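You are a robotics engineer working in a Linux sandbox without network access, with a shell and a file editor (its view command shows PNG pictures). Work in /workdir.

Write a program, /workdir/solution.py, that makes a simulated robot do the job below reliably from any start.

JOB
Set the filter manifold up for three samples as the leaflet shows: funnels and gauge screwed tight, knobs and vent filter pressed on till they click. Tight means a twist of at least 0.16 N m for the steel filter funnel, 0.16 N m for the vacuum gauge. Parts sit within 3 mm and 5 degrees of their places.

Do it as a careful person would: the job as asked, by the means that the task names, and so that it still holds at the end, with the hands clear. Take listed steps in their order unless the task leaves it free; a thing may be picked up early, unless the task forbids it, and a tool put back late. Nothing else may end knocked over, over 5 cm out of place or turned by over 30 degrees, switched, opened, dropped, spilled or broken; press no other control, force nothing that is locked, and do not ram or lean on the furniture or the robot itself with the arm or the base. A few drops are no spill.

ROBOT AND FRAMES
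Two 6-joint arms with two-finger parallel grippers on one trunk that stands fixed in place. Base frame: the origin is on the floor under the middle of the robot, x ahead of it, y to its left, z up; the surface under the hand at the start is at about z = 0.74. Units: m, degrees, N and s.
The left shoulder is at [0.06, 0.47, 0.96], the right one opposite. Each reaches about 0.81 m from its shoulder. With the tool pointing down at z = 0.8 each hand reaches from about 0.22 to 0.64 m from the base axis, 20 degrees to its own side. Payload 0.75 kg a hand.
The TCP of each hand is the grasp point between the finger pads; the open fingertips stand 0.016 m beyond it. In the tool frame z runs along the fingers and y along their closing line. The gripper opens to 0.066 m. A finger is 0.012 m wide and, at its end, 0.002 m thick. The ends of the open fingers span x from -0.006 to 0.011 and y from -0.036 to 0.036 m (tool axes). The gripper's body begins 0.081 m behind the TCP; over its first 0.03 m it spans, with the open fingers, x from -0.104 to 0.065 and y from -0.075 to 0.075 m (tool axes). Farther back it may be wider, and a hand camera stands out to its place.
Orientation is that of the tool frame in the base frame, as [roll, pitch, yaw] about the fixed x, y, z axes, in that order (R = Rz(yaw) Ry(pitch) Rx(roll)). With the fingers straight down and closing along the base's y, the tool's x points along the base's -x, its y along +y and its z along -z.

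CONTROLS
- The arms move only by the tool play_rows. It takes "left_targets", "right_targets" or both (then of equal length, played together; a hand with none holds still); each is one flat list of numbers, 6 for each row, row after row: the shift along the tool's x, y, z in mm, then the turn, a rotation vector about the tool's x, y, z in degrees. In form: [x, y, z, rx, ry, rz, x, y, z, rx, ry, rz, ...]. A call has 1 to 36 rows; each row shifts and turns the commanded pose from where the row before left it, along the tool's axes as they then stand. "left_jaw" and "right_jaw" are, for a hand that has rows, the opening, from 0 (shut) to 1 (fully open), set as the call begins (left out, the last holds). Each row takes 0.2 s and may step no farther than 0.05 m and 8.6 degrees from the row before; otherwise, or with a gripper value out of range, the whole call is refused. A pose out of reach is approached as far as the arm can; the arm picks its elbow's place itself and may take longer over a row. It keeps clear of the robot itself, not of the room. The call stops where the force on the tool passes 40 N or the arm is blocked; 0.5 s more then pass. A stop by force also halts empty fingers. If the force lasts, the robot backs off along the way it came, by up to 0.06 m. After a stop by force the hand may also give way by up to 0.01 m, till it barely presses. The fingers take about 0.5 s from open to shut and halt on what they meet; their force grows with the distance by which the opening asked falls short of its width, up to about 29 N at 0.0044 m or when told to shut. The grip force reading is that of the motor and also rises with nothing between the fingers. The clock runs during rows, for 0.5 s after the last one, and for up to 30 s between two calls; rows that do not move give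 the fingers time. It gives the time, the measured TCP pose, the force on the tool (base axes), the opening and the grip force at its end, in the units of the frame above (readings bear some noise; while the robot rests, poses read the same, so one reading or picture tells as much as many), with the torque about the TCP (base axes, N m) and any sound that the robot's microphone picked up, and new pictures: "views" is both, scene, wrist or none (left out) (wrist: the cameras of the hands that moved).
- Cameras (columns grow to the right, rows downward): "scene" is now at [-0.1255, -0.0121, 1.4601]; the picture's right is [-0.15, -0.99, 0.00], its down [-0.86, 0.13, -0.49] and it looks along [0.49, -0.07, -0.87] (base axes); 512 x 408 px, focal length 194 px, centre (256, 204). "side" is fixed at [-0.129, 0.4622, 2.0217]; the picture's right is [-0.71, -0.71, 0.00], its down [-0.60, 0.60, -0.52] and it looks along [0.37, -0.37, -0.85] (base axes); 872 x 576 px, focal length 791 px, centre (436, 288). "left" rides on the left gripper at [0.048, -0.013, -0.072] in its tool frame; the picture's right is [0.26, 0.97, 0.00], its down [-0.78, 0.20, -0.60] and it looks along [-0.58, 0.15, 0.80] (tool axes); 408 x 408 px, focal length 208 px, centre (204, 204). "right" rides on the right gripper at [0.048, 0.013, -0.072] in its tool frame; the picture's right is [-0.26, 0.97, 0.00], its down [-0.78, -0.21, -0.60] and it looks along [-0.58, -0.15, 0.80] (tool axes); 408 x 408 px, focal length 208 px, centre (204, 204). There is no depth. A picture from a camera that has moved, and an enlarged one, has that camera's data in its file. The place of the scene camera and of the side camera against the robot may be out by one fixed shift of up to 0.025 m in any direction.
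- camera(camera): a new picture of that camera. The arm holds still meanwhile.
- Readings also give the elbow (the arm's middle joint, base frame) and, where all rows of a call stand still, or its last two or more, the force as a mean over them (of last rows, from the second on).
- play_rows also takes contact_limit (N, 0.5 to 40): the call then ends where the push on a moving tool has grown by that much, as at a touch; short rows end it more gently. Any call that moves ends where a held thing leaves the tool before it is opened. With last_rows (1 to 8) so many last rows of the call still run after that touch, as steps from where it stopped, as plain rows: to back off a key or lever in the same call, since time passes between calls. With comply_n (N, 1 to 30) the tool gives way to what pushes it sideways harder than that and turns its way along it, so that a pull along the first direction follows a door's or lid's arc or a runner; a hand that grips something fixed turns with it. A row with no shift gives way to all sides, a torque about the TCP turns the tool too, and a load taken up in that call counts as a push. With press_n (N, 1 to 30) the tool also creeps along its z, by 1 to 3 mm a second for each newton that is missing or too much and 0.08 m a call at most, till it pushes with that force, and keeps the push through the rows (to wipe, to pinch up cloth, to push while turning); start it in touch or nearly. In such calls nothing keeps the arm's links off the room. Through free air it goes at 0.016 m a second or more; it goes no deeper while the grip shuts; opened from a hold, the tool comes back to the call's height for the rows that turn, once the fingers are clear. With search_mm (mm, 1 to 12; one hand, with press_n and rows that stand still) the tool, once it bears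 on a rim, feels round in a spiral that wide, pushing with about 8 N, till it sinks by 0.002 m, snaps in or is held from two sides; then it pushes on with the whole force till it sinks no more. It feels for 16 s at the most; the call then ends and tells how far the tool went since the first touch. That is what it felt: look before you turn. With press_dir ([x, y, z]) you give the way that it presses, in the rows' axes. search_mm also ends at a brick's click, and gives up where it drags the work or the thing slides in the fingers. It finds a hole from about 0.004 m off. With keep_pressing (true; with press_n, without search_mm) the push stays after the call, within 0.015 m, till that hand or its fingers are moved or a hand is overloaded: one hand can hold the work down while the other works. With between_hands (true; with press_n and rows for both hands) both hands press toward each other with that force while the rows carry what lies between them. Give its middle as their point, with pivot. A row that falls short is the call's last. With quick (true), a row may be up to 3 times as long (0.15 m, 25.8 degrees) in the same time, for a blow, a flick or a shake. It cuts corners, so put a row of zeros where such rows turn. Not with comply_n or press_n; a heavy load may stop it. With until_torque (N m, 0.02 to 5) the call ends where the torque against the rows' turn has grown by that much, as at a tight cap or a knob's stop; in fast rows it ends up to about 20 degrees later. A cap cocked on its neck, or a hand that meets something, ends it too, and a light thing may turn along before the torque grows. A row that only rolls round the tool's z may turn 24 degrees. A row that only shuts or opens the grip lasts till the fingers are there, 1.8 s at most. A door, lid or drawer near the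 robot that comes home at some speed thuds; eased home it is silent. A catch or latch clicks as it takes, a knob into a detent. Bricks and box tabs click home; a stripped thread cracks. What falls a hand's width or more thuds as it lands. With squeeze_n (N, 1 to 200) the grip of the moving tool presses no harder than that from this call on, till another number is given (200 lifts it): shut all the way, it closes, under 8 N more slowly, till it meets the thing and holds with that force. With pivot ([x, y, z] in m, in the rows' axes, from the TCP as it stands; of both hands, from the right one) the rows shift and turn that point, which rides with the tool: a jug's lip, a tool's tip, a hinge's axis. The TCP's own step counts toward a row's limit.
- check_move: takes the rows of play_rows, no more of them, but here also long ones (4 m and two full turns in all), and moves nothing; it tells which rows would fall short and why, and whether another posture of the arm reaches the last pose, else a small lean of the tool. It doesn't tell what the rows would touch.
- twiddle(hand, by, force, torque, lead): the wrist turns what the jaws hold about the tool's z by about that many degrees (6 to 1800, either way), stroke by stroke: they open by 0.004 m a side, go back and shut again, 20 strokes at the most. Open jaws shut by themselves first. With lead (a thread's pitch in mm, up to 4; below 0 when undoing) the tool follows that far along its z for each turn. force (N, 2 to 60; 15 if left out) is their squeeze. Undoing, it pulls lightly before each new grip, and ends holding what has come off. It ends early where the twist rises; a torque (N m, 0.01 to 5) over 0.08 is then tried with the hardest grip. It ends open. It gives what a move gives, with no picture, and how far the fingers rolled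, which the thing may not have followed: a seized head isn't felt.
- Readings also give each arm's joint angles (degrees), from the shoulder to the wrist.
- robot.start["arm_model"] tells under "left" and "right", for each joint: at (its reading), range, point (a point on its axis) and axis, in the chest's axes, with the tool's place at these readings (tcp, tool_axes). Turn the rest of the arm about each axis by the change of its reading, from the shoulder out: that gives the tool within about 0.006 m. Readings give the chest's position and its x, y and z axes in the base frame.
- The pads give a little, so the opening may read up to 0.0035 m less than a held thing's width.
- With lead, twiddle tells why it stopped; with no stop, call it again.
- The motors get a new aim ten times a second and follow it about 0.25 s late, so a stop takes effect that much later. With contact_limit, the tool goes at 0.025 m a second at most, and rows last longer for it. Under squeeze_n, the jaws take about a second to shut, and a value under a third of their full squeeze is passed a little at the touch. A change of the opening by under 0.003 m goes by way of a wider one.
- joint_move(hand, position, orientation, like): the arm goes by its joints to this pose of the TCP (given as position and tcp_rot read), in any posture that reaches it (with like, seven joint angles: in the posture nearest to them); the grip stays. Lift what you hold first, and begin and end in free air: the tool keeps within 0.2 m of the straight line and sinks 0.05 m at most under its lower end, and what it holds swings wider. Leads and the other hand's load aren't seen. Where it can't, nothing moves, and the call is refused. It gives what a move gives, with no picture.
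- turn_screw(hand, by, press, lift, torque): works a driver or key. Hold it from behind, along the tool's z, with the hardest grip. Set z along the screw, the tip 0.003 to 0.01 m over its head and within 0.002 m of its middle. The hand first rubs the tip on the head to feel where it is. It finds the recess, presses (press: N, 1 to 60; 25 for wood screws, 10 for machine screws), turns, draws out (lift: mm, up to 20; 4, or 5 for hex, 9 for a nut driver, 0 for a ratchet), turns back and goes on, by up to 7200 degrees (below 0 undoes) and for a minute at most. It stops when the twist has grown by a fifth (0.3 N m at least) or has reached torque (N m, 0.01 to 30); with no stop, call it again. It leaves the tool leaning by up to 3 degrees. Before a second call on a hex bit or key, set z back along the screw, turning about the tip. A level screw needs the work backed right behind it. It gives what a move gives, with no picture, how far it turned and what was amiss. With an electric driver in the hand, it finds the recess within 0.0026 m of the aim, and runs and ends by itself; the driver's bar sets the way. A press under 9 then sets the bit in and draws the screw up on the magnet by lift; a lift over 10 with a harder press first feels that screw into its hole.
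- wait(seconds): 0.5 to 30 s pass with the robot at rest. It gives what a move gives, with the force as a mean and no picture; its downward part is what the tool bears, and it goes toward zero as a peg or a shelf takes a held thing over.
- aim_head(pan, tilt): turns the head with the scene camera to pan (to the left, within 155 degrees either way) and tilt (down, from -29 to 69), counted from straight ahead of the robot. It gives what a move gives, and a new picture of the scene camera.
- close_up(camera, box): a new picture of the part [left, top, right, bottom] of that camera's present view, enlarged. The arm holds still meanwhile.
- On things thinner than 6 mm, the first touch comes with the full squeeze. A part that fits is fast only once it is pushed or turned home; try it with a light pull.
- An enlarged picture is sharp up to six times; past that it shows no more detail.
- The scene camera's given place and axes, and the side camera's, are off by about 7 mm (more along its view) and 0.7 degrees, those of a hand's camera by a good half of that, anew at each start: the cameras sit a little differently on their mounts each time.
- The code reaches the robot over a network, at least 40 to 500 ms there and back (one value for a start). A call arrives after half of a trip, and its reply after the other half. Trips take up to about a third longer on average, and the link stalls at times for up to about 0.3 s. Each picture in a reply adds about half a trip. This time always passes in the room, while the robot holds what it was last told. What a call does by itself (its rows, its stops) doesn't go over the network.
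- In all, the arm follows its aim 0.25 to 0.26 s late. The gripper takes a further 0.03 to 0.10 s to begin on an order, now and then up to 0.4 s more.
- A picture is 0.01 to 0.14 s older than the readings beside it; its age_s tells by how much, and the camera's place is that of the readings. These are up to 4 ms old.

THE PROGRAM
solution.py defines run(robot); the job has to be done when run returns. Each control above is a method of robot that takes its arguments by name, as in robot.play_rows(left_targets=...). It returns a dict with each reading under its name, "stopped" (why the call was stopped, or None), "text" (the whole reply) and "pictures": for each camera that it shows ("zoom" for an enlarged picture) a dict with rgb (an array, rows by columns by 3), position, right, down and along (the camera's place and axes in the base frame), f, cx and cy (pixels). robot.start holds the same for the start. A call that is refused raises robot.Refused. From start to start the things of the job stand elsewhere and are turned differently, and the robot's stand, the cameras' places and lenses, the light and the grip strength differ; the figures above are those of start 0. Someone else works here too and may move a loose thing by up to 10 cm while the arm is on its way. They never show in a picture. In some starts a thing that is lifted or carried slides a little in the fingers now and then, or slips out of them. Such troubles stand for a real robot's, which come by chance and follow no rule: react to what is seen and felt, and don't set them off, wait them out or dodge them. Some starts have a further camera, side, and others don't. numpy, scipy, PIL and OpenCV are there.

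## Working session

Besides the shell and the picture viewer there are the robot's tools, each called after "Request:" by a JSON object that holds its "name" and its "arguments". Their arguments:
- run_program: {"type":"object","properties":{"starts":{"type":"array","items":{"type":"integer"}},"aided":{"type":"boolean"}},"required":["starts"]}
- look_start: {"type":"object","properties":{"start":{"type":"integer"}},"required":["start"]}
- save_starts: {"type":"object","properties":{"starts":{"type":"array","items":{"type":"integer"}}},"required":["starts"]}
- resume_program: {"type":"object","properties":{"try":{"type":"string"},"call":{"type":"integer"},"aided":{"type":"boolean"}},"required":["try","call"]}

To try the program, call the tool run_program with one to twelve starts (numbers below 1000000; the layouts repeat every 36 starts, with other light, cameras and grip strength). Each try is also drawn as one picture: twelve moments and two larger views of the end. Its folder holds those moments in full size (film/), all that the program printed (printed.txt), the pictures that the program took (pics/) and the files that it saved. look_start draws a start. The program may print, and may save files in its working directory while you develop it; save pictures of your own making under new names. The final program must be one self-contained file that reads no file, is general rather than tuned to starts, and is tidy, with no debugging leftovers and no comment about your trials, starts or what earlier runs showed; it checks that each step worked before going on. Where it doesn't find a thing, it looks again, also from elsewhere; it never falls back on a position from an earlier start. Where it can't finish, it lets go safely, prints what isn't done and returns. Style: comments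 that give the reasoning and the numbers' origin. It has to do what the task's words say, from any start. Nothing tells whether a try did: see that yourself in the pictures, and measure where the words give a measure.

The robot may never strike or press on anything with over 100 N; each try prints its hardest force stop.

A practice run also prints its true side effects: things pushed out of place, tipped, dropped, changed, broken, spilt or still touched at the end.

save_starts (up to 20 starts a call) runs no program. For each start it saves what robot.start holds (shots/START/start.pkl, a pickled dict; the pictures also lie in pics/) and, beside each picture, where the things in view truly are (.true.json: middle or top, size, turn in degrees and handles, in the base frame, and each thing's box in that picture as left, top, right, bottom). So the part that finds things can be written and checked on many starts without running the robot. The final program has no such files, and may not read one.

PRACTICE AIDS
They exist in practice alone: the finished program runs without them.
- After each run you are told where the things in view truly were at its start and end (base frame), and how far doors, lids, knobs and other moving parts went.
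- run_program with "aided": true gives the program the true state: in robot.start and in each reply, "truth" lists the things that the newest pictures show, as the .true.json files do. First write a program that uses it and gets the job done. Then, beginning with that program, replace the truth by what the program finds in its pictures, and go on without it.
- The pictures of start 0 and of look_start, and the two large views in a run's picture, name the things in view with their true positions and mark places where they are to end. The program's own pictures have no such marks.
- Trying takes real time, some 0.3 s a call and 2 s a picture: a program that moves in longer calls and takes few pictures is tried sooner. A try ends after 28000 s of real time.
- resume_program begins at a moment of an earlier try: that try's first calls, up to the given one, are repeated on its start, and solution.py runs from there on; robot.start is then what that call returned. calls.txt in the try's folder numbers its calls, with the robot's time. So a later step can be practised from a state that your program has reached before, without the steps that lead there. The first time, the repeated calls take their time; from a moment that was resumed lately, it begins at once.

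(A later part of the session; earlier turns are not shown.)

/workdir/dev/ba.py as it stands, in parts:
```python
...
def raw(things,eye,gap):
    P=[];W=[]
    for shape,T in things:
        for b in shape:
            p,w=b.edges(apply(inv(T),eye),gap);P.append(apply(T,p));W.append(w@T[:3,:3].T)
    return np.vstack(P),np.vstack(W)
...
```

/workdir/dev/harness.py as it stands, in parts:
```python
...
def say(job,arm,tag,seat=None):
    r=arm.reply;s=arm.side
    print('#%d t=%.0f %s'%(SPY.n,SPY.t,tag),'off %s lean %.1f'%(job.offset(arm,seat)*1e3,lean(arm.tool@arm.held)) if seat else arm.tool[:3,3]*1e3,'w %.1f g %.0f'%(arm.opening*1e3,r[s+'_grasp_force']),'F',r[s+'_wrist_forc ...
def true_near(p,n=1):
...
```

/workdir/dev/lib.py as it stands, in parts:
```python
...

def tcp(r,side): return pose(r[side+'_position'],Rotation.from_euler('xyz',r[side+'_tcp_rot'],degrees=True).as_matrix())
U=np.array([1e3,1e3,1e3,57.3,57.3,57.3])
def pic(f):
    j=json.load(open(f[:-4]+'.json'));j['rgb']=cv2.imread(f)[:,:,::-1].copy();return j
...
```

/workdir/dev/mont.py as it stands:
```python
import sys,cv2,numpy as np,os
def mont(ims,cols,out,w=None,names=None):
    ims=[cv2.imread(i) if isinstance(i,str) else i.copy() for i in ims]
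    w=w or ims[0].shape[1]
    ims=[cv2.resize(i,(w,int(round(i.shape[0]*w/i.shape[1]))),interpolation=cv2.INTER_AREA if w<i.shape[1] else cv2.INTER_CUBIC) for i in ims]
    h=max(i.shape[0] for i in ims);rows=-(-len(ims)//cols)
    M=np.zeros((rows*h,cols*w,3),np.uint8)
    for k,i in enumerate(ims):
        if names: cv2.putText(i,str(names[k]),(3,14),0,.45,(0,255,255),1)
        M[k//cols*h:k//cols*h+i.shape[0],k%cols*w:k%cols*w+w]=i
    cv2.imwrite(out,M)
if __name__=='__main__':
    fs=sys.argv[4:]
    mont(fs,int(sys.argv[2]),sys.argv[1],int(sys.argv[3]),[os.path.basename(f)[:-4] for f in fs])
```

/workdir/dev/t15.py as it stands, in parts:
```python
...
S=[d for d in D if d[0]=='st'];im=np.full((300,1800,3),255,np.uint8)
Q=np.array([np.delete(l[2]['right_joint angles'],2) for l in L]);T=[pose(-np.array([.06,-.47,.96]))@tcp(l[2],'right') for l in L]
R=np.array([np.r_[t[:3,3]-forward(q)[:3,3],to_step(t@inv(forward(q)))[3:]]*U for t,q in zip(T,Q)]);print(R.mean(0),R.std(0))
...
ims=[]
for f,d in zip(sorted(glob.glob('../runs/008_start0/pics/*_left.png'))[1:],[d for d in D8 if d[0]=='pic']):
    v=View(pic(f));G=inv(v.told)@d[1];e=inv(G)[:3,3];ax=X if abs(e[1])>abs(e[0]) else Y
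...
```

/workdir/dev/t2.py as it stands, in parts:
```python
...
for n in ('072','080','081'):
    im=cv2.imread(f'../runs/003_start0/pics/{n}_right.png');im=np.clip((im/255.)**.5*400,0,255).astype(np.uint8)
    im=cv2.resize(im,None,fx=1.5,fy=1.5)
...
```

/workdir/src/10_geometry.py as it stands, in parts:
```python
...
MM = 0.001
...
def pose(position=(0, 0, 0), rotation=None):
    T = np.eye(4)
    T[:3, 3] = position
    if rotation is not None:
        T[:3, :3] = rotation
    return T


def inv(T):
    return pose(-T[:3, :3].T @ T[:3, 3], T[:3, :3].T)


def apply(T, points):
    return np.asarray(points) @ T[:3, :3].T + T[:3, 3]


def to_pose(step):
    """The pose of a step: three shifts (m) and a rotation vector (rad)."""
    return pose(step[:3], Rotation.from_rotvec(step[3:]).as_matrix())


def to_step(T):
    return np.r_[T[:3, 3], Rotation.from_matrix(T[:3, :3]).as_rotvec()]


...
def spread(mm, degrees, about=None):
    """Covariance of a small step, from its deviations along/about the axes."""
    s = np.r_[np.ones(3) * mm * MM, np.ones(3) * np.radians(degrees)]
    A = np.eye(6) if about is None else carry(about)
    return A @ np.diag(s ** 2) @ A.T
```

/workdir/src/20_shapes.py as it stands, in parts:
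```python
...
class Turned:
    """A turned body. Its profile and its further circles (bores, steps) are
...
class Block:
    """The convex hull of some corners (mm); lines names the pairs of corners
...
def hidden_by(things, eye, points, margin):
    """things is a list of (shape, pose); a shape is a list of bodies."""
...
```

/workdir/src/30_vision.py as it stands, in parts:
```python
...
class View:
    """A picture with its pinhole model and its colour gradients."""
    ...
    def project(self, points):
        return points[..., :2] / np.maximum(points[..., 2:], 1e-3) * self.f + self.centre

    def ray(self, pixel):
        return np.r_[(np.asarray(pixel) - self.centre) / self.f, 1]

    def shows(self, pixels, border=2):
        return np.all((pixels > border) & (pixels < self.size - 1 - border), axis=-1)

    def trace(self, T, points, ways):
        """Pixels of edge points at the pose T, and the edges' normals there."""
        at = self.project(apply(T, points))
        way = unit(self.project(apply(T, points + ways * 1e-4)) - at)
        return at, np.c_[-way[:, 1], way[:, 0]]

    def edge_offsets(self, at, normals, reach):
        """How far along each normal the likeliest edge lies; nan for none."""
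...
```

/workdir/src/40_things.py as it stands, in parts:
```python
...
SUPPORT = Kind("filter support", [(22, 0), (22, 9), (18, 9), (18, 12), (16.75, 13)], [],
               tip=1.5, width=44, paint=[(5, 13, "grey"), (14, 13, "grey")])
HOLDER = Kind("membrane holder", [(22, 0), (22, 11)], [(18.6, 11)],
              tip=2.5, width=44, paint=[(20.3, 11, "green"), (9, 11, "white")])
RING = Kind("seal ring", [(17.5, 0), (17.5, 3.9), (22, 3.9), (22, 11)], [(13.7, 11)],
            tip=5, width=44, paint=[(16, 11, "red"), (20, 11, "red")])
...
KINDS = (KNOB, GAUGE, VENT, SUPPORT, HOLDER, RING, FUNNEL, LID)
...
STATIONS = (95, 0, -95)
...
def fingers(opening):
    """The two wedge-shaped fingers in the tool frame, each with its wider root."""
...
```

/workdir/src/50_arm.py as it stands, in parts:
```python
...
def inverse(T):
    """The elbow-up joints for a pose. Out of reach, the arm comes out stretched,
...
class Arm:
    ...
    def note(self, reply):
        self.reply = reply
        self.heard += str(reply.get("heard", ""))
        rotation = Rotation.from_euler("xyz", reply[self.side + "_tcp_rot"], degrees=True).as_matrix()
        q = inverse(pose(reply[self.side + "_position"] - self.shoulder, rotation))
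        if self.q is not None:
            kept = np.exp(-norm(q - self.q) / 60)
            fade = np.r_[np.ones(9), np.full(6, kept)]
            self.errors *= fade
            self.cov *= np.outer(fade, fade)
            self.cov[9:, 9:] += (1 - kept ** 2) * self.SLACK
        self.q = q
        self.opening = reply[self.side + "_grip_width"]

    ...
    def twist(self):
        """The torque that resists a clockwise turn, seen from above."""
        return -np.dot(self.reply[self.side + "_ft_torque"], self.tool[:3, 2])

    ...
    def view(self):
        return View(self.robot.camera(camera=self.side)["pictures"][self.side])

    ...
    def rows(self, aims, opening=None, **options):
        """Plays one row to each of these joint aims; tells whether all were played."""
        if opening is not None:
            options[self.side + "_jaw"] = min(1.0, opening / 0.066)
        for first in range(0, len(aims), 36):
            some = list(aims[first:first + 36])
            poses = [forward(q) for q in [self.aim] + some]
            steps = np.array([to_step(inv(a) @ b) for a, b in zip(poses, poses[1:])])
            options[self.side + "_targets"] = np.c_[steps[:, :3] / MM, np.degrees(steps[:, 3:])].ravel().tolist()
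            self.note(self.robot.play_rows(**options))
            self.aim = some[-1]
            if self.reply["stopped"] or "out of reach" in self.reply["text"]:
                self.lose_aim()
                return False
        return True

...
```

View /workdir/v/a.png

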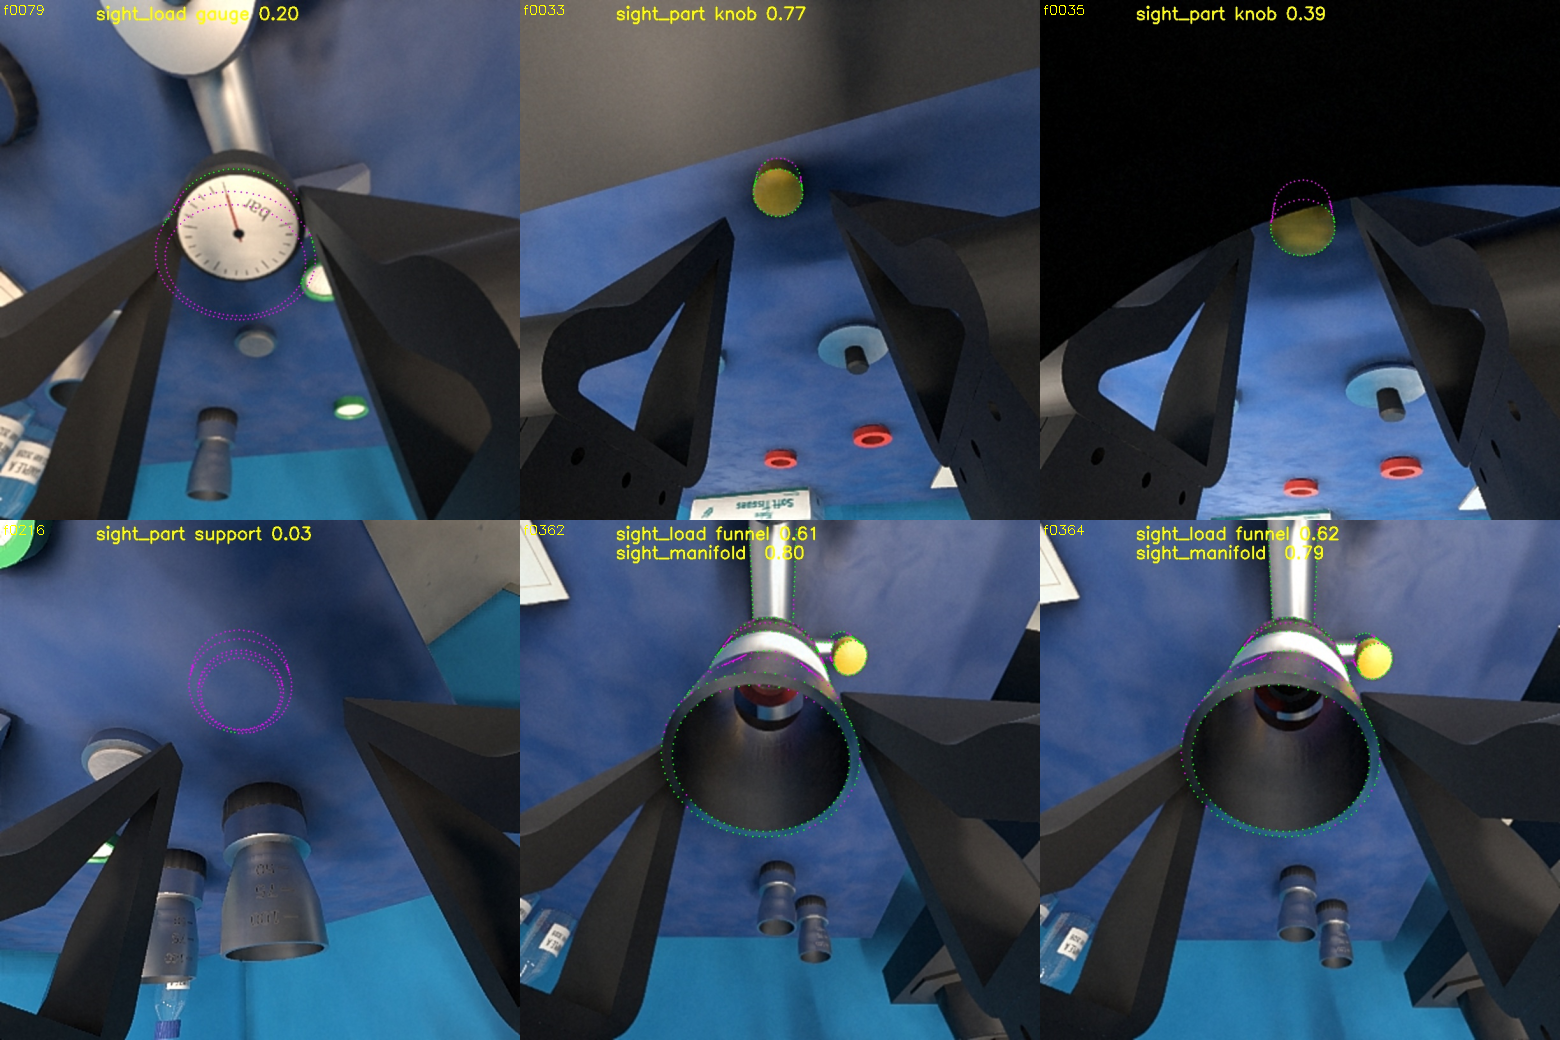

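```bash
cd /workdir && cat > dev/lg.py <<'E'
from lib import *
np.set_printoptions(precision=1)
LOG,DATA=pickle.load(open(glob.glob('/workdir/runs/%s/log.pkl'%sys.argv[1])[0],'rb'))
side=sys.argv[4] if len(sys.argv)>4 else 'right'
for i in range(int(sys.argv[2]),min(len(LOG),int(sys.argv[3]))+1):
    n,kw,r=LOG[i-1]
    if 't' not in r: continue
    o={k.replace(side+'_',''):(round(v,2) if isinstance(v,float) else v) for k,v in kw.items() if not isinstance(v,list) and k!='hand'}
    print(i,n[:4],len(kw.get(side+'_targets',[]))//6,o or '',(np.array(r[side+'_position'])*1e3).round(1).tolist(),'q5 %.0f'%r[side+'_joint angles'][6],'w %.1f'%(r[side+'_grip_width']*1e3),'F',np.round(r[side+'_wrist_force']).astype(int).tolist(),'Mz',r[side+'_ft_torque'][2],'STOP' if r['stopped'] else '',r.get('heard',''))
E
cd dev; python lg.py 014_start1 364 400; python lg.py 014_start12 452 476
```

```text
365 play 4  [438.3, -110.2, 920.1] q5 -63 w 55.4 F [4, 4, -1] Mz 0.07  
366 play 4  [438.4, -110.1, 916.9] q5 -63 w 55.4 F [0, 1, 0] Mz 0.02  
367 play 4  [437.7, -109.8, 918.9] q5 -63 w 55.4 F [2, 1, -3] Mz 0.01  
368 play 8  [437.1, -109.8, 890.8] q5 -63 w 55.4 F [1, 0, 0] Mz -0.01  
369 play 4  [436.8, -110.1, 889.9] q5 -63 w 55.4 F [4, 4, -2] Mz 0.01  
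370 play 4  [436.6, -109.9, 893.0] q5 -63 w 55.4 F [-1, -1, -4] Mz 0.02  
371 play 4  [436.1, -110.2, 890.5] q5 -63 w 55.4 F [3, 2, -3] Mz 0.0  
372 play 5  [437.3, -109.5, 887.7] q5 -63 w 55.4 F [1, 1, 5] Mz 0.03  
373 play 36 {'until_torque': 0.25} [437.4, -108.7, 886.2] q5 121 w 55.4 F [-5, -5, 2] Mz 0.11  
374 play 12 {'until_torque': 0.25} [437.3, -108.9, 885.7] q5 161 w 55.4 F [3, 2, -1] Mz 0.1  
375 play 3 {'jaw': 1.0} [437.5, -108.8, 885.4] q5 161 w 66.0 F [4, 4, 0] Mz 0.04  
376 play 36  [438.6, -109.4, 885.4] q5 -26 w 66.0 F [-2, -2, -1] Mz -0.04  
377 play 27  [437.5, -110.0, 886.9] q5 -153 w 66.0 F [3, 4, 1] Mz -0.04  
378 play 4  [437.0, -109.3, 886.3] q5 -153 w 66.0 F [-2, -3, 0] Mz -0.01  
379 play 3 {'jaw': 0.0} [437.1, -109.1, 886.2] q5 -153 w 54.7 F [-3, -3, 2] Mz 0.02  
380 play 36 {'until_torque': 0.25} [436.9, -109.2, 886.1] q5 -151 w 54.7 F [-1, 0, -3] Mz -0.08 STOP 
381 join 0  [436.9, -109.2, 886.0] q5 -151 w 54.7 F [0, 0, -2] Mz 0.05  
382 play 8  [436.9, -109.2, 885.9] q5 -146 w 54.7 F [3, 2, -3] Mz 0.08  
383 play 3 {'jaw': 1.0} [436.8, -109.1, 886.0] q5 -146 w 66.0 F [3, 2, -1] Mz 0.03  
384 play 10  [436.7, -108.3, 885.9] q5 -153 w 66.0 F [0, -1, 0] Mz -0.05  
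385 play 4  [436.6, -108.5, 885.8] q5 -153 w 66.0 F [-2, 0, 0] Mz -0.03  
386 play 4  [435.8, -110.1, 884.3] q5 -153 w 66.0 F [-4, -3, 0] Mz 0.01  
387 play 4  [436.2, -109.9, 885.7] q5 -153 w 66.0 F [2, 2, 0] Mz -0.02  
388 play 3 {'jaw': 0.0} [435.8, -109.5, 885.8] q5 -153 w 54.5 F [2, 4, 0] Mz 0.03  
389 play 36 {'until_torque': 0.25} [438.6, -109.1, 884.1] q5 35 w 54.5 F [0, 2, 8] Mz 0.09  
390 play 27 {'until_torque': 0.25} [436.7, -110.2, 883.0] q5 161 w 54.2 F [0, 0, 2] Mz 0.09  
391 play 3 {'jaw': 1.0} [436.0, -110.7, 883.2] q5 162 w 66.0 F [-1, -1, -1] Mz 0.02  
392 play 36  [437.1, -110.2, 882.4] q5 -26 w 66.0 F [-2, -2, 0] Mz -0.03  
393 play 27  [435.4, -111.1, 882.2] q5 -153 w 66.0 F [0, 0, -1] Mz -0.04  
394 play 4  [436.9, -108.9, 883.1] q5 -153 w 66.0 F [-4, -4, 0] Mz -0.06  
395 play 3  [437.5, -109.5, 883.0] q5 -153 w 66.0 F [3, 4, 0] Mz 0.0  
396 play 3 {'jaw': 0.0} [437.1, -109.1, 882.9] q5 -153 w 55.2 F [3, 3, 0] Mz 0.09  
397 play 36 {'until_torque': 0.25} [436.5, -109.4, 881.1] q5 33 w 54.7 F [0, -1, 3] Mz 0.87  
398 play 27 {'until_torque': 0.25} [414.6, -80.4, 884.7] q5 103 w 0.0 F [0, 1, 0] Mz -0.01 STOP 
399 join 0  [414.8, -80.5, 884.6] q5 103 w 0.0 F [0, 0, 0] Mz 0.01  
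400 play 8  [417.9, -77.6, 885.3] q5 108 w 0.0 F [-3, -2, 0] Mz 0.07  
452 play 5  [484.7, -57.2, 893.7] q5 -55 w 54.3 F [3, 2, 8] Mz 0.13  
453 play 32 {'until_torque': 0.25} [482.7, -56.8, 887.8] q5 87 w 54.3 F [-2, -2, 1] Mz 0.11  
454 play 3 {'jaw': 1.0} [483.3, -56.1, 885.9] q5 88 w 66.0 F [2, 3, 1] Mz 0.05  
455 play 36  [484.7, -55.7, 898.6] q5 -96 w 66.0 F [-4, -3, -1] Mz -0.07  
456 play 4  [484.5, -55.5, 898.4] q5 -97 w 66.0 F [-4, -2, 0] Mz -0.06  
457 play 5  [484.5, -56.4, 901.4] q5 -98 w 66.0 F [-2, -2, 0] Mz 0.03  
458 play 6  [485.7, -54.8, 899.4] q5 -98 w 66.0 F [2, 2, 0] Mz 0.01  
459 play 5  [483.4, -58.3, 904.6] q5 -98 w 66.0 F [1, 0, 0] Mz 0.01  
460 play 6  [484.7, -56.1, 897.1] q5 -97 w 66.0 F [0, -1, 1] Mz 0.04  
461 play 3 {'jaw': 0.0} [484.9, -55.5, 896.8] q5 -97 w 54.3 F [1, 2, 2] Mz 0.02  
462 play 36 {'until_torque': 0.25} [484.8, -55.5, 896.9] q5 -97 w 54.3 F [-1, 0, -2] Mz -0.02 STOP 
463 join 0  [484.5, -55.7, 896.8] q5 -97 w 54.3 F [3, 2, 3] Mz -0.07  
464 play 8  [483.9, -56.1, 896.6] q5 -94 w 54.3 F [6, 6, 2] Mz 0.08  
465 play 3 {'jaw': 1.0} [484.0, -56.3, 896.8] q5 -94 w 66.0 F [0, 1, -2] Mz 0.0  
466 play 9  [483.1, -57.9, 895.1] q5 -98 w 66.0 F [-4, -3, 0] Mz -0.04  
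467 play 4  [482.8, -58.8, 892.1] q5 -98 w 66.0 F [-4, -3, 0] Mz 0.05  
468 play 5  [483.9, -57.0, 886.8] q5 -98 w 66.0 F [-3, -2, 0] Mz 0.01  
469 play 5  [482.7, -57.2, 884.1] q5 -98 w 66.0 F [4, 4, 0] Mz 0.02  
470 play 6  [484.3, -57.1, 904.9] q5 -97 w 66.0 F [2, 3, 0] Mz 0.03  
471 play 3 {'jaw': 0.0} [484.8, -56.3, 904.4] q5 -97 w 54.6 F [1, 4, 0] Mz -0.02  
472 play 36 {'until_torque': 0.25} [483.9, -57.0, 902.9] q5 -58 w 54.3 F [-2, -2, 1] Mz -0.06 STOP 
473 join 0  [484.0, -57.0, 902.8] q5 -58 w 54.3 F [7, 5, 2] Mz 0.03  
474 play 8  [483.9, -57.2, 902.8] q5 -53 w 54.3 F [10, 8, 1] Mz 0.07  
475 play 3 {'jaw': 1.0} [481.6, -59.6, 902.2] q5 -52 w 66.0 F [4, 2, 0] Mz 0.07  
476 play 17  [483.1, -58.1, 895.5] q5 -98 w 66.0 F [-5, -4, 0] Mz -0.07  
```

```bash
cd /workdir/dev; python - <<'E'
from lib import *
np.set_printoptions(precision=1)
LOG,DATA=pickle.load(open('../runs/014_start12/log.pkl','rb'))
sh=np.array([.06,-.47,.96]);C=None
for i,(n,kw,r) in enumerate(LOG[:472],1):
    if n=='joint_move' and kw['hand']=='right': C=pose(kw['position']-sh,Rotation.from_euler('xyz',kw['orientation'],degrees=True).as_matrix())
    for row in np.reshape(kw.get('right_targets',[]),(-1,6)): C=C@to_pose(row/[1e3,1e3,1e3,*[180/np.pi]*3])
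    if i>=452 and 't' in r: print(i,'aim',inverse(C),'q',inverse(pose(-sh)@tcp(r,'right')),r['right_joint angles'][1:4:2])
E
grep -E '#(4[34].|45.) ' ../runs/014_start12/printed.txt | cut -c1-140
python - <<'E'
from lib import *
for f in sorted(glob.glob('../runs/014_start12/s0*.pkl'))[::2]:
    d=pickle.load(open(f,'rb'));a=d['arms'][1];M=d['bench']['manifold'];print(f[-8:-4],a['more_sag'].round(2),a['more_play'].round(2),(M[:2,3]*1e3).round(1),round(np.degrees(M[1,0]),2))
E
```

```text
452 aim [ 39.9  47.6  46.9  13.8  76.8 -55.2] q [ 39.7  48.7  46.6  13.7  77.1 -55.1] [48.7, 46.6]
453 aim [47.2 57.5 27.3 -7.8 92.6 87.9] q [47.  59.1 26.6 -7.8 93.3 87.5] [59.2, 26.4]
454 aim [47.2 57.5 27.3 -7.8 92.6 87.9] q [47.  59.3 26.6 -7.8 93.  87.9] [59.2, 26.6]
455 aim [ 38.7  61.   19.7  16.3  97.6 -97.2] q [ 39.   63.6  16.7  16.1  99.3 -95.9] [63.3, 17.3]
456 aim [ 38.8  61.9  17.9  16.4  98.8 -98.2] q [ 39.   63.6  16.7  16.3  99.4 -97.3] [63.7, 16.5]
457 aim [ 38.8  60.2  19.3  16.   98.2 -98.2] q [ 39.   63.7  16.   16.  100.  -97.4] [63.6, 16.1]
458 aim [ 38.6  59.9  19.9  16.3  97.6 -98.3] q [ 39.   63.3  17.2  16.1  98.7 -97.5] [63.5, 16.6]
459 aim [ 38.6  59.9  20.5  16.1  98.1 -97.7] q [ 39.   61.2  20.2  15.8  98.3 -97.5] [61.3, 20.2]
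460 aim [ 38.8  61.9  18.9  16.3  98.5 -97.6] q [ 39.   65.7  12.8  16.2 101.4 -96.6] [65.2, 13.7]
461 aim [ 38.8  61.9  18.9  16.3  98.5 -97.6] q [ 39.   63.7  16.8  16.1  99.2 -97.1] [64.9, 14.4]
462 aim [47.1 59.  24.6 -8.  94.6 85.6] q [ 39.   63.6  17.   16.1  99.1 -97.1] [64.6, 15.1]
463 aim [ 38.9  61.1  18.5  16.2  97.9 -98. ] q [ 39.   63.1  18.1  16.2  98.5 -97.3] [63.6, 17.1]
464 aim [ 39.   56.4  26.6  16.   92.9 -93.7] q [ 39.   58.5  27.2  16.1  93.  -94. ] [58.5, 27.2]
465 aim [ 39.   56.4  26.6  16.   92.9 -93.7] q [ 39.   58.5  27.2  16.   93.1 -93.7] [58.4, 27.4]
466 aim [ 38.7  61.4  19.5  16.3  97.9 -98.5] q [ 38.9  61.4  21.8  16.1  97.  -98.2] [61.6, 21.4]
467 aim [ 39.1  62.   18.9  16.2  98.5 -97.8] q [ 38.9  63.1  18.8  16.   99.  -98.2] [63.1, 18.9]
468 aim [ 39.2  62.1  18.7  16.3  97.8 -97.4] q [ 39.   63.2  19.8  16.   97.6 -97.8] [63.5, 19.1]
469 aim [ 39.   62.1  18.1  16.4  98.7 -97.2] q [ 39.   63.6  19.5  16.2  98.  -97.7] [63.6, 19.5]
470 aim [ 38.8  60.2  17.5  16.1  99.2 -97. ] q [ 38.9  62.5  17.6  16.1  99.4 -96.9] [62.5, 17.6]
471 aim [ 38.8  60.2  17.5  16.1  99.2 -97. ] q [ 39.   62.6  17.6  15.9  99.1 -96.8] [62.7, 17.3]
472 aim [47.2 60.6 19.7 -8.1 98.  85.8] q [ 39.8  47.8  46.5  13.6  77.6 -57.5] [47.8, 46.4]
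#431 t=948 PLAN funnel y95 cost 5.5 R12 yaw 60->90 [275.5  15.9] 
   #434 fit sight_part funnel sh 0.71 n 196 sur 1.6 [-1.5  0.8  0.2  0.1  0.4 -0. ]
   #436 fit sight_part funnel sh 0.63 n 224 sur 0.6 [-0.   0.8  0.3  0.   0.  -0. ]
   #441 fit sight_load funnel sh 0.66 n 239 sur 0.9 [-0.2 -1.  -0.4 -0.7 -0.2 -0.1]
   #441 fit sight_manifold  sh 0.58 n 131 sur 0.9 [ 0.7 -0.8 -0.2  0.  -0.   0.1]
   #443 fit sight_load funnel sh 0.66 n 238 sur 0.0 [ 0.  0. -0.  0. -0.  0.]
   #443 fit sight_manifold  sh 0.62 n 82 sur 1.1 [-0.1  0.1 -0.6  0.2  0.  -0. ]
#452 t=992 LOWERED funnel off [0.7 0.7 6. ] lean 0.4 w 54.3 g 33 F [3.1, 2.2, 8.4] tw 0.05
0014 [ 0.12 -0.02  0.01 -0.    0.01  0.13] [-0.03  0.   -0.    0.    0.    0.03] [ 476.  -134.1] 0.02
0051 [ 0.08  0.08  0.09  0.07 -0.32 -0.14] [-0.08 -0.03 -0.07 -0.07 -0.03  0.1 ] [ 475.9 -134. ] 0.02
0186 [ 0.14 -0.09  0.07 -0.   -0.1  -0.12] [-0.    0.02 -0.03 -0.08 -0.    0.05] [ 475.8 -134. ] 0.01
0223 [-0.01  0.62 -0.33 -0.04  0.34  0.11] [ 0.06 -0.1   0.09 -0.08  0.06  0.01] [ 475.8 -133.9] 0.02
0287 [ 0.1   0.07  0.11 -0.14 -0.18  0.23] [ 0.02 -0.07 -0.11 -0.02 -0.11  0.07] [ 475.7 -134. ] 0.01
0353 [ 0.05  0.04  0.11  0.08 -0.11  0.  ] [ 0.03 -0.09 -0.09 -0.06 -0.11 -0.04] [ 475.8 -134. ] 0.03
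0389 [-0.03  0.23 -0.22 -0.01  0.05  0.15] [ 0.04 -0.06 -0.1   0.05 -0.    0.19] [ 475.7 -134. ] 0.03
0419 [ 0.    0.22 -0.24 -0.08  0.1   0.27] [ 0.03  0.01 -0.04 -0.01 -0.01  0.02] [ 475.6 -134. ] 0.05
0580 [-0.01 -0.08  0.48 -0.01 -0.1   0.08] [ 0.02 -0.11 -0.12 -0.06 -0.05  0.07] [ 475.4 -133.9] 0.08
0704 [-0.01  0.18  0.13  0.    0.01 -0.08] [-0.   -0.08 -0.12 -0.05 -0.12  0.07] [ 475.5 -134. ] 0.18
```

```bash
cd /workdir/dev; python - <<'E'
from lib import *
for s in (12,1,5):
    LOG,DATA=pickle.load(open(f'../runs/014_start{s}/log.pkl','rb'))
    last={}
    for i,(n,kw,r) in enumerate(LOG,1):
        for t in r.get('truth') or []:
            if 'knob' in t['name'] and t['foot_top_z'][0]==.78 and i>75:
                k=round(t['centre'][1]/.095+.6*(s==12));c=t['centre'][:2]
                if last.get(k)!=c: print(s,i,c,end='; ')
                last[k]=c
    print()
E
python lg.py 014_start12 513 640 | awk '{for(i=1;i<=NF;i++) if($i=="Mz" && $(i+1)>0.2) print}'; python lg.py 014_start5 400 560 | awk '{for(i=1;i<=NF;i++) if($i=="Mz" && $(i+1)>0.2) print}';  grep -h SCREWED ../runs/014_*/printed.txt | tr -s ' '
```

```text
12 76 [0.429, -0.055]; 12 76 [0.429, -0.15]; 12 174 [0.429, -0.054]; 12 174 [0.429, -0.149]; 12 471 [0.428, -0.054]; 12 495 [0.428, -0.055]; 12 495 [0.429, -0.15]; 12 505 [0.428, -0.15]; 12 515 [0.427, -0.055]; 12 521 [0.426, -0.055]; 12 521 [0.427, -0.15]; 12 647 [0.427, -0.056]; 12 647 [0.429, -0.151]; 12 664 [0.429, -0.057]; 12 664 [0.433, -0.152]; 12 670 [0.43, -0.057]; 
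1 76 [0.379, -0.105]; 1 76 [0.379, -0.295]; 
5 76 [0.429, -0.25]; 5 76 [0.429, -0.155]; 
516 play 36 {'until_torque': 0.25} [481.7, -57.3, 867.8] q5 86 w 52.2 F [-3, -5, -1] Mz 0.8  
517 play 4 {'until_torque': 0.25} [481.7, -56.6, 867.0] q5 88 w 52.2 F [-1, -1, 0] Mz 0.66  
518 play 8  [482.2, -55.3, 867.1] q5 91 w 52.5 F [0, -2, 0] Mz 0.64  
576 play 8  [481.5, -148.6, 884.6] q5 133 w 54.3 F [-3, -4, -1] Mz 0.67  
440 play 8  [484.7, -157.8, 885.2] q5 110 w 54.1 F [-1, -2, 0] Mz 0.56  
441 join 0  [484.7, -157.8, 885.3] q5 110 w 54.1 F [-2, -2, -2] Mz 0.31  
493 play 8  [484.2, -251.5, 883.3] q5 36 w 55.1 F [-2, -1, 1] Mz 0.88  
#123 t=305 SCREWED off [ 0.3 1.9 -0.2] lean 0.8 w 42.2 g 33 F [0.1, -1.2, 0.9] tw 0.74
#432 t=973 SCREWED off [3.3 1.4 0.6] lean 0.6 w 54.2 g 33 F [-1.2, -1.9, -3.0] tw 0.81
#484 t=1127 SCREWED off [ 1.1 -0.1 0.3] lean 0.3 w 54.7 g 31 F [-1.0, -0.5, -2.1] tw 0.87
#129 t=331 SCREWED off [ 1.4 2.1 -0.6] lean 0.5 w 42.4 g 26 F [-4.3, -6.1, 1.9] tw 0.86
#131 t=320 SCREWED off [1.7 3.8 0.3] lean 0.6 w 42.5 g 33 F [-4.1, -3.4, 3.2] tw 0.37
#182 t=423 SCREWED off [ 0.8 -0.7 -1.6] lean 0.3 w 42.3 g 32 F [-6.8, 4.4, -0.6] tw 0.69
#518 t=1146 SCREWED off [ -1.2 2.5 -16.1] lean 0.6 w 52.5 g 32 F [0.3, -2.0, 0.1] tw 0.61
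#576 t=1309 SCREWED off [-0.1 2.8 0.3] lean 0.6 w 54.3 g 31 F [-3.3, -3.5, -0.6] tw 0.67
#679 t=1573 SCREWED off [ 0. -0.6 1.7] lean 0.5 w 54.3 g 33 F [-3.0, -3.2, -0.2] tw 0.78
#125 t=297 SCREWED off [0.6 1.1 0.2] lean 0.4 w 42.2 g 32 F [-0.7, -1.2, -2.2] tw 0.74
#161 t=418 SCREWED off [1.4 3.8 0.6] lean 0.9 w 42.2 g 31 F [-0.6, -2.3, 2.5] tw 1.10
#440 t=1111 SCREWED off [0.9 0.6 2.1] lean 0.5 w 54.1 g 28 F [-0.8, -1.9, -0.5] tw 0.56
#493 t=1281 SCREWED off [-0.2 0.4 0.2] lean 0.4 w 55.1 g 31 F [-1.7, -1.4, 0.9] tw 0.88
#563 t=1484 SCREWED off [ 1.3 0.5 -0.6] lean 0.7 w 54.8 g 30 F [-5.6, -2.1, 0.6] tw 0.88
#186 t=397 SCREWED off [ 1.1 0.8 -1.4] lean 0.9 w 42.2 g 33 F [1.2, 0.3, -0.6] tw 1.20
```

```bash
cd /workdir/dev; cat > st.py <<'E'
from lib import *
from collections import defaultdict
np.set_printoptions(precision=1)
S=defaultdict(list)
for f in sorted(sum([glob.glob('/workdir/runs/%s_*/log.pkl'%a) for a in sys.argv[1:]],[])):
    LOG,DATA=pickle.load(open(f,'rb'))
    for _,n,who,name,guess,cov,F in DATA:
        d=to_step(inv(guess)@F[0])*U
        if F[2]>.3: S[who,name].append(np.r_[d,F[2],F[3]])
        if who=='sight_load' and (norm(d[:3])>2.5 or norm(d[3:])>4 or F[2]<.45): print(f.split('/')[-2],n,name,d,round(F[2],2))
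for k in sorted(S):
    A=np.array(S[k]);print('%-22s'%' '.join(k),len(A),'mean',A[:,:5].mean(0),'max',abs(A[:,:5]).max(0),'sh %.2f %.2f n %d'%(A[:,6].min(),np.median(A[:,6]),A[:,7].min()))
E
python st.py 014 | tr -s ' '; grep -h LOWERED ../runs/014_*/printed.txt | sed 's/.*LOWERED //; s/[][]/ /g' | python -c "
import sys,numpy as np,collections
D=collections.defaultdict(list)
for l in sys.stdin:
    w=l.split();D[w[0]].append([float(x) for x in w[2:5]])
for k,v in D.items(): v=np.array(v);print(k,len(v),v.mean(0).round(1),v.min(0),v.max(0))"; grep -h PRESSED ../runs/014_*/printed.txt | grep -vc snap;  grep -h PRESSED ../runs/014_*/printed.txt | wc -l
```

```text
014_start0 79 gauge [ 0.7 -0.4 0.3 -0.7 -0.2 -0. ] 0.2
014_start11 195 support [-0.3 -0.1 -2.7 -0.4 1.1 -0.1] 0.72
014_start11 211 support [-0.5 -0. -4.4 -0.1 0.1 -0. ] 0.68
014_start2 24 knob [ 1. 0. -4. 0.8 -1.5 -0. ] 0.61
find_camera 16 mean [ 0.6 -0.6 -0.6 -0.1 -0. ] max [8.5 5.5 8. 0.5 0.5] sh 0.76 0.88 n 381
inspect funnel 8 mean [0.7 0.2 0.1 0. 0.3] max [3.7 1.4 0.9 0.8 3.5] sh 0.66 0.73 n 96
inspect gauge 7 mean [ 0.2 -0.2 1.4 -0.5 0.2] max [0.5 1.4 1.7 2.3 2. ] sh 0.67 0.84 n 118
inspect holder 15 mean [ 0.2 0.1 -0. 0.1 0.3] max [1. 0.8 1. 2.1 1.5] sh 0.63 0.76 n 114
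inspect knob 22 mean [ 0.1 -0.2 0.2 -1.2 -1.8] max [0.4 0.4 1.4 1.8 2.3] sh 0.86 0.91 n 62
inspect lid 6 mean [ 0.1 -0.2 -0.5 0. -0. ] max [0.7 0.6 1.1 0.4 0.6] sh 0.75 0.84 n 149
inspect ring 9 mean [ 0.7 0.5 0.4 0.3 -1.3] max [1.4 1.3 1.2 0.7 2.1] sh 0.84 0.92 n 138
inspect support 21 mean [ 0.2 0.1 -0.3 -0.4 -0.1] max [0.7 0.6 2.1 1.4 0.8] sh 0.55 0.66 n 145
inspect vent 7 mean [ 0.1 -0.2 1.4 0.3 -0.1] max [0.6 0.4 2.2 1. 0.6] sh 0.64 0.82 n 66
sight_load funnel 24 mean [-0. 0. -0.1 -0. -0. ] max [1.3 1. 1.2 0.8 0.8] sh 0.54 0.64 n 175
sight_load gauge 14 mean [ 0.1 -0.1 0.2 -0.3 -0.1] max [0.7 0.3 0.8 1. 0.7] sh 0.61 0.80 n 129
sight_load holder 38 mean [-0.1 0. 0.1 0.1 0.3] max [1.5 0.2 0.9 0.8 2.2] sh 0.65 0.75 n 127
sight_load knob 44 mean [ 0.3 -0.1 -0.3 -0.1 -0.8] max [1.7 0.3 4. 1.3 2.9] sh 0.61 0.79 n 40
sight_load lid 12 mean [ 0. 0.1 -0.2 0.1 0. ] max [0.5 0.2 0.6 0.4 0.3] sh 0.66 0.74 n 119
sight_load ring 18 mean [ 0.1 0.1 -0.1 -0. -0.2] max [1. 0.4 1.2 0.7 1.4] sh 0.73 0.86 n 125
sight_load support 52 mean [-0. 0. -0.3 -0.1 0.1] max [1. 0.2 4.4 0.6 1.1] sh 0.53 0.70 n 166
sight_load vent 14 mean [ 0.1 0.1 -0. 0.1 0.1] max [0.8 0.4 0.6 0.8 0.6] sh 0.70 0.86 n 73
sight_manifold 303 mean [ 0.2 -0.5 -0.1 -0.1 0.1] max [21.9 29.1 13.6 3.3 4. ] sh 0.45 0.63 n 82
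sight_part funnel 32 mean [-0.6 -0.5 -0.1 0. 0. ] max [5.9 4.6 1.1 0.4 0.5] sh 0.60 0.68 n 155
sight_part gauge 16 mean [-0.6 -0.2 1.1 -0. -0.1] max [3.3 2.3 3.6 0.2 0.4] sh 0.69 0.84 n 120
sight_part holder 46 mean [-0.5 -0.3 0.1 0. -0. ] max [6.8 3.3 2.3 0.2 0.2] sh 0.68 0.81 n 118
sight_part knob 53 mean [ 0.6 -0.2 -0.1 -0.2 -0.4] max [8.7 5.4 3.4 0.7 1. ] sh 0.36 0.81 n 31
sight_part lid 12 mean [-0.1 0.7 -0.9 0.1 0. ] max [1.7 2.6 2.3 0.2 0.2] sh 0.73 0.83 n 152
sight_part ring 18 mean [ 0. 0.4 0.2 -0. -0. ] max [1.8 3.5 2.2 0.1 0.1] sh 0.89 0.93 n 134
sight_part support 58 mean [ 0.2 -0.2 -0.1 -0. 0. ] max [6.9 3.4 1.6 0.2 0.2] sh 0.60 0.74 n 148
sight_part vent 14 mean [-0.5 0.5 0.7 0. -0. ] max [2.4 4.3 2.8 0.1 0.2] sh 0.78 0.85 n 73
knob 22 [ 0.5 -0.2 -0.6] [-0.  -0.6 -1.1] [0.9 0.2 1. ]
gauge 7 [0.5 0.8 6.2] [-0.1 -0.   5.6] [1.7 1.2 6.6]
vent 7 [ 0.3 -0.4  0.9] [ 0.1 -0.9  0.4] [0.7 0.  1.4]
support 21 [0.2 0.2 0. ] [-0.5 -0.2 -0.5] [0.9 0.8 0.5]
holder 15 [0.2 0.1 0.4] [-0.8 -0.9 -1.2] [1.3 1.3 1.3]
ring 9 [0.7 0.5 0.2] [-0.1 -0.6 -0.4] [1.3 1.5 1.1]
funnel 8 [0.4 0.1 6.3] [-0.2 -0.2  5.9] [0.8 0.7 7.3]
lid 6 [-0.2 -0.3 -0.2] [-1.  -1.2 -1. ] [0.7 0.2 1.9]
0
29
```

```bash
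cd /workdir/dev; cat > t19.py <<'E'
from ba import *
def model_for(names):
  def model(p):
    sh=[Turned([(p['tr'],-187),(p['tr'],187)],at=(0,0,p['tz']),axis=Y,ends=False)]
    for y in STATIONS:
        disc=[(p['dr'],-p['dh']),(p['dr'],0),(p['br'],0)]
        sh+=[Turned(disc+[(p['br'],p['bh']-1),(p['br']-1,p['bh'])],disc+[(p['hr'],p['bh'])],(0,y,66),ends=False),
             Turned([(p['vr'],-p['vh']),(p['vr'],0),(4,0),(4,8.6)],at=(p['vx'],y,p['vz'])),
             Turned([(p['sr'],-56),(p['sr'],0)],at=(0,y,p['sz']),axis=X,ends=False)]
    foot=[(-p['fx'],p['f0']),(-p['fx'],p['f1']),(-p['fx2'],p['f2']),(p['fx2'],p['f2']),(p['fx'],p['f1']),(p['fx'],p['f0'])]
    lines=[(k+i,k+(i+1)%6) for k in(0,6) for i in range(6)]+[(i,i+6) for i in range(6)]
    for side,k in((1,'g'),(-1,'n')):
        sh+=[Turned([(p['pr'],-27.5),(p['pr'],0),(p[k+'pr'],0),(p[k+'pr'],p[k+'peg'])],at=(0,side*p[k+'y'],p[k+'z'])),Block([(x,side*y,z) for y in(p['fy0'],p['fy1']) for x,z in foot],lines)]
    for y in STATIONS[:names.count('knob')]: sh.append(Turned([(p['kr0'],p['k0']),(p['kr'],p['k1'])],at=(p['kx'],y,40)))
    if 'gauge' in names: sh.append(Turned([(7,0),(7,p['g0']),(p['gr'],p['g0']),(p['gr'],p['g1']),(p['gr2'],p['g2'])],at=(0,p['Gy'],58)))
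    if 'vent' in names: sh.append(Turned([(7.6,0),(7.6,p['n0']),(p['nr'],p['n0']),(p['nr'],p['n1']),(p['nr2'],p['n1']),(p['nr2'],p['n2'])],at=(0,-p['Ny'],58)))
    return [(sh,I)]+[(k.shape,pose((0,y*MM,z*MM))) for n,k,z in(('support',SUPPORT,66),('holder',HOLDER,75),('ring',RING,82)) for y in STATIONS[:names.count(n)]]
  return model
p=dict(tr=15,tz=30.4,dr=23.8,dh=14.2,br=7,bh=5.1,hr=3.8,vr=11.3,vh=23,vx=-56,vz=40,sr=5.6,sz=30.4,fx=68,f0=4.3,f1=15.4,fx2=22.2,f2=51.5,pr=10.1,gpr=3.9,npr=3.9,gpeg=9.2,npeg=6.4,gy=162.7,ny=162.7,gz=58,nz=58,fy0=186.8,fy1=202.4,
 kr0=11.5,kr=11.5,k0=0.01,k1=18,kx=-56,g0=12.5,gr=22,g1=29,gr2=19.2,g2=30,Gy=163,n0=12.5,nr=16,n1=20.5,nr2=3.6,n2=28.4,Ny=163)
p={k:v+.00137 for k,v in p.items()}
obs=[]
for d in sorted(glob.glob('../runs/014_*')):
    if d.endswith('t12'): continue
    LOG,DATA=pickle.load(open(d+'/log.pkl','rb'))
    fs=[f for f in sorted(glob.glob(d+'/pics/*.png')) if not os.path.basename(f).startswith('000') and f.endswith(('right.png','left.png'))]
    calls=[i for i,l in enumerate(LOG,1) if l[0]=='camera' and l[1]['camera']!='scene'];F=dict(zip(calls,fs))
    names=[];load={}
    for _,n,who,name,g,cov,f in DATA:
        if who=='find_camera': C=f[0]
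        if who=='sight_load': load[n]=[(next(k for k in KINDS if name in k.name).shape,f[0])]
        if who=='inspect': names.append(name)
        if who=='sight_manifold' and n in F and F[n].endswith('right.png') and 'funnel' not in names and len(names)<14:
            w=next(l[2]['right_grip_width'] for l in LOG[n-1::-1] if 't' in l[2])
            now=names+[x[3] for x in DATA if x[1]==n and x[2]=='inspect']
            if n in load and len(obs)%2 and len(names)>5: continue
            obs.append(dict(v=View(pic(F[n])),T=f[0],G=f[0],cov=spread(3,1),screens=[(fingers(w),C)]+load.get(n,[]),names=tuple(now)))
print(len(obs))
import ba
free=list(p)
def step(p,reach):
    # accumulate over groups
    H=np.eye(len(free))*1.;b=np.zeros(len(free));lin=[]
    for names in {o['names'] for o in obs}:
        model=model_for(names);base=model(p);alt=[model({**p,k:p[k]+1e-4}) for k in free]
        for o in obs:
            if o['names']!=names: continue
            v,T=o['v'],o['T'];eye=inv(T)[:3,3];gap=.00153713
            P,W=raw(base,eye,gap);C=apply(T,P);at,n=v.trace(T,P,W)
            k=(C[:,2]>.015)&v.shows(at);k[k]=~hidden_by(base,eye,P[k],-.00015)&~hidden_by(o['screens'],np.zeros(3),C[k],.0012)
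            m=np.full(len(P),np.nan);m[k]=v.edge_offsets(at[k],n[k],reach);k=np.isfinite(m)
            try: Jp=np.array([((v.project(apply(T,raw(a,eye,gap)[0][k]))-at[k])*n[k]).sum(1)/1e-4 for a in alt]).T
            except IndexError: continue
            Jc=np.array([((v.project(apply(T@to_pose(e*1e-6),P[k]))-at[k])*n[k]).sum(1)/1e-6 for e in np.eye(6)]).T
            m=m[k];w=1/(1+(m/(.6*reach))**2)**2;hold=np.linalg.inv(o['cov']);off=to_step(inv(o['G'])@T)
            A=Jc.T@(Jc*w[:,None])+hold;B=Jc.T@(Jp*w[:,None]);a=Jc.T@(w*m)-hold@off
            H+=Jp.T@(Jp*w[:,None])-B.T@np.linalg.solve(A,B);b+=Jp.T@(w*m)-B.T@np.linalg.solve(A,a);lin.append((o,A,B,a))
    d=np.linalg.solve(H,b)*1.3
    for o,A,B,a in lin: o['T']=o['T']@to_pose(np.linalg.solve(A,a-B@d))
    return {k:p[k]+x for k,x in zip(free,d)}
for r in(3,2.5,2,2,2,2):
    t=time.time();p=step(p,r);print(round(time.time()-t),flush=True)
print(' '.join('%s=%.1f'%kv for kv in p.items()))
E
timeout 570 python t19.py
```

```text
176
49
46
46
51
45
39
tr=15.0 tz=30.0 dr=23.7 dh=15.5 br=7.0 bh=5.2 hr=3.9 vr=11.0 vh=23.8 vx=-55.9 vz=39.7 sr=5.6 sz=31.8 fx=67.9 f0=3.9 f1=15.4 fx2=22.0 f2=51.5 pr=9.9 gpr=3.1 npr=4.0 gpeg=9.0 npeg=6.9 gy=162.9 ny=162.9 gz=58.2 nz=57.8 fy0=187.1 fy1=202.4 kr0=11.2 kr=11.7 k0=-0.5 k1=17.0 kx=-56.1 g0=14.7 gr=21.7 g1=29.4 gr2=19.2 g2=31.2 Gy=163.0 n0=12.0 nr=16.1 n1=19.9 nr2=3.6 n2=27.8 Ny=163.0
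```

```bash
cd /workdir/dev; python - <<'E'
from lib import *
d='../runs/014_start6'
LOG,DATA=pickle.load(open(d+'/log.pkl','rb'))
S=pickle.load(open(d+'/s0031.pkl','rb'));off=S['bench']['manifold'][:3,3]-(.385,-.25,.74);print(off,S['arms'][1]['errors'][:3])
C={n:pose((.216,-.569,.74))@inv(f[0]) for _,n,who,name,g,cov,f in DATA if n in(33,35)}
print(C[33][:3,3],C[35][:3,3])
v=View(pic(sorted(glob.glob(d+'/pics/*right.png'))[3]))
px=np.array([[0,212],[520,70]])*408/520
ov=View(pic(d+'/pics/003_scene.png'));cam=pose(-off)@S['bench']['camera']
im=ov.rgb.astype(int);E=[]
for u in (190,230,270,310):
    col=(im[:,u,2]-im[:,u,0]);r=max(i for i in range(150,300) if col[i]>15);E.append((u,r+.5))
for z in (.80,.82,.83,.84,.85):
    def hit(view,c,p): w=c[:3,:3]@view.ray(p);return (c[:3,3]+w*(z-c[2,3])/w[2])[0]
    print(z,[round(hit(v,C[33],p),4) for p in px],[round(hit(ov,cam,p),4) for p in E])
cv2.imwrite('../v/a.png',cv2.resize(cv2.imread(d+'/pics/003_scene.png')[60:330,60:500],None,fx=3,fy=3,interpolation=cv2.INTER_CUBIC))
E
```

```text
[-0.0153  0.0149  0.    ] [-0.0209  0.016  -0.0017]
[ 0.1705 -0.5542  0.8762] [ 0.1692 -0.5572  0.8408]
0.8 [np.float64(0.1843), np.float64(0.187)] [np.float64(0.1959), np.float64(0.1933), np.float64(0.1941), np.float64(0.1949)]
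0.82 [np.float64(0.1807), np.float64(0.1827)] [np.float64(0.1869), np.float64(0.1843), np.float64(0.1851), np.float64(0.1859)]
0.83 [np.float64(0.1789), np.float64(0.1805)] [np.float64(0.1824), np.float64(0.1799), np.float64(0.1806), np.float64(0.1814)]
0.84 [np.float64(0.177), np.float64(0.1783)] [np.float64(0.1779), np.float64(0.1754), np.float64(0.1761), np.float64(0.1769)]
0.85 [np.float64(0.1752), np.float64(0.1762)] [np.float64(0.1734), np.float64(0.1709), np.float64(0.1717), np.float64(0.1724)]
```

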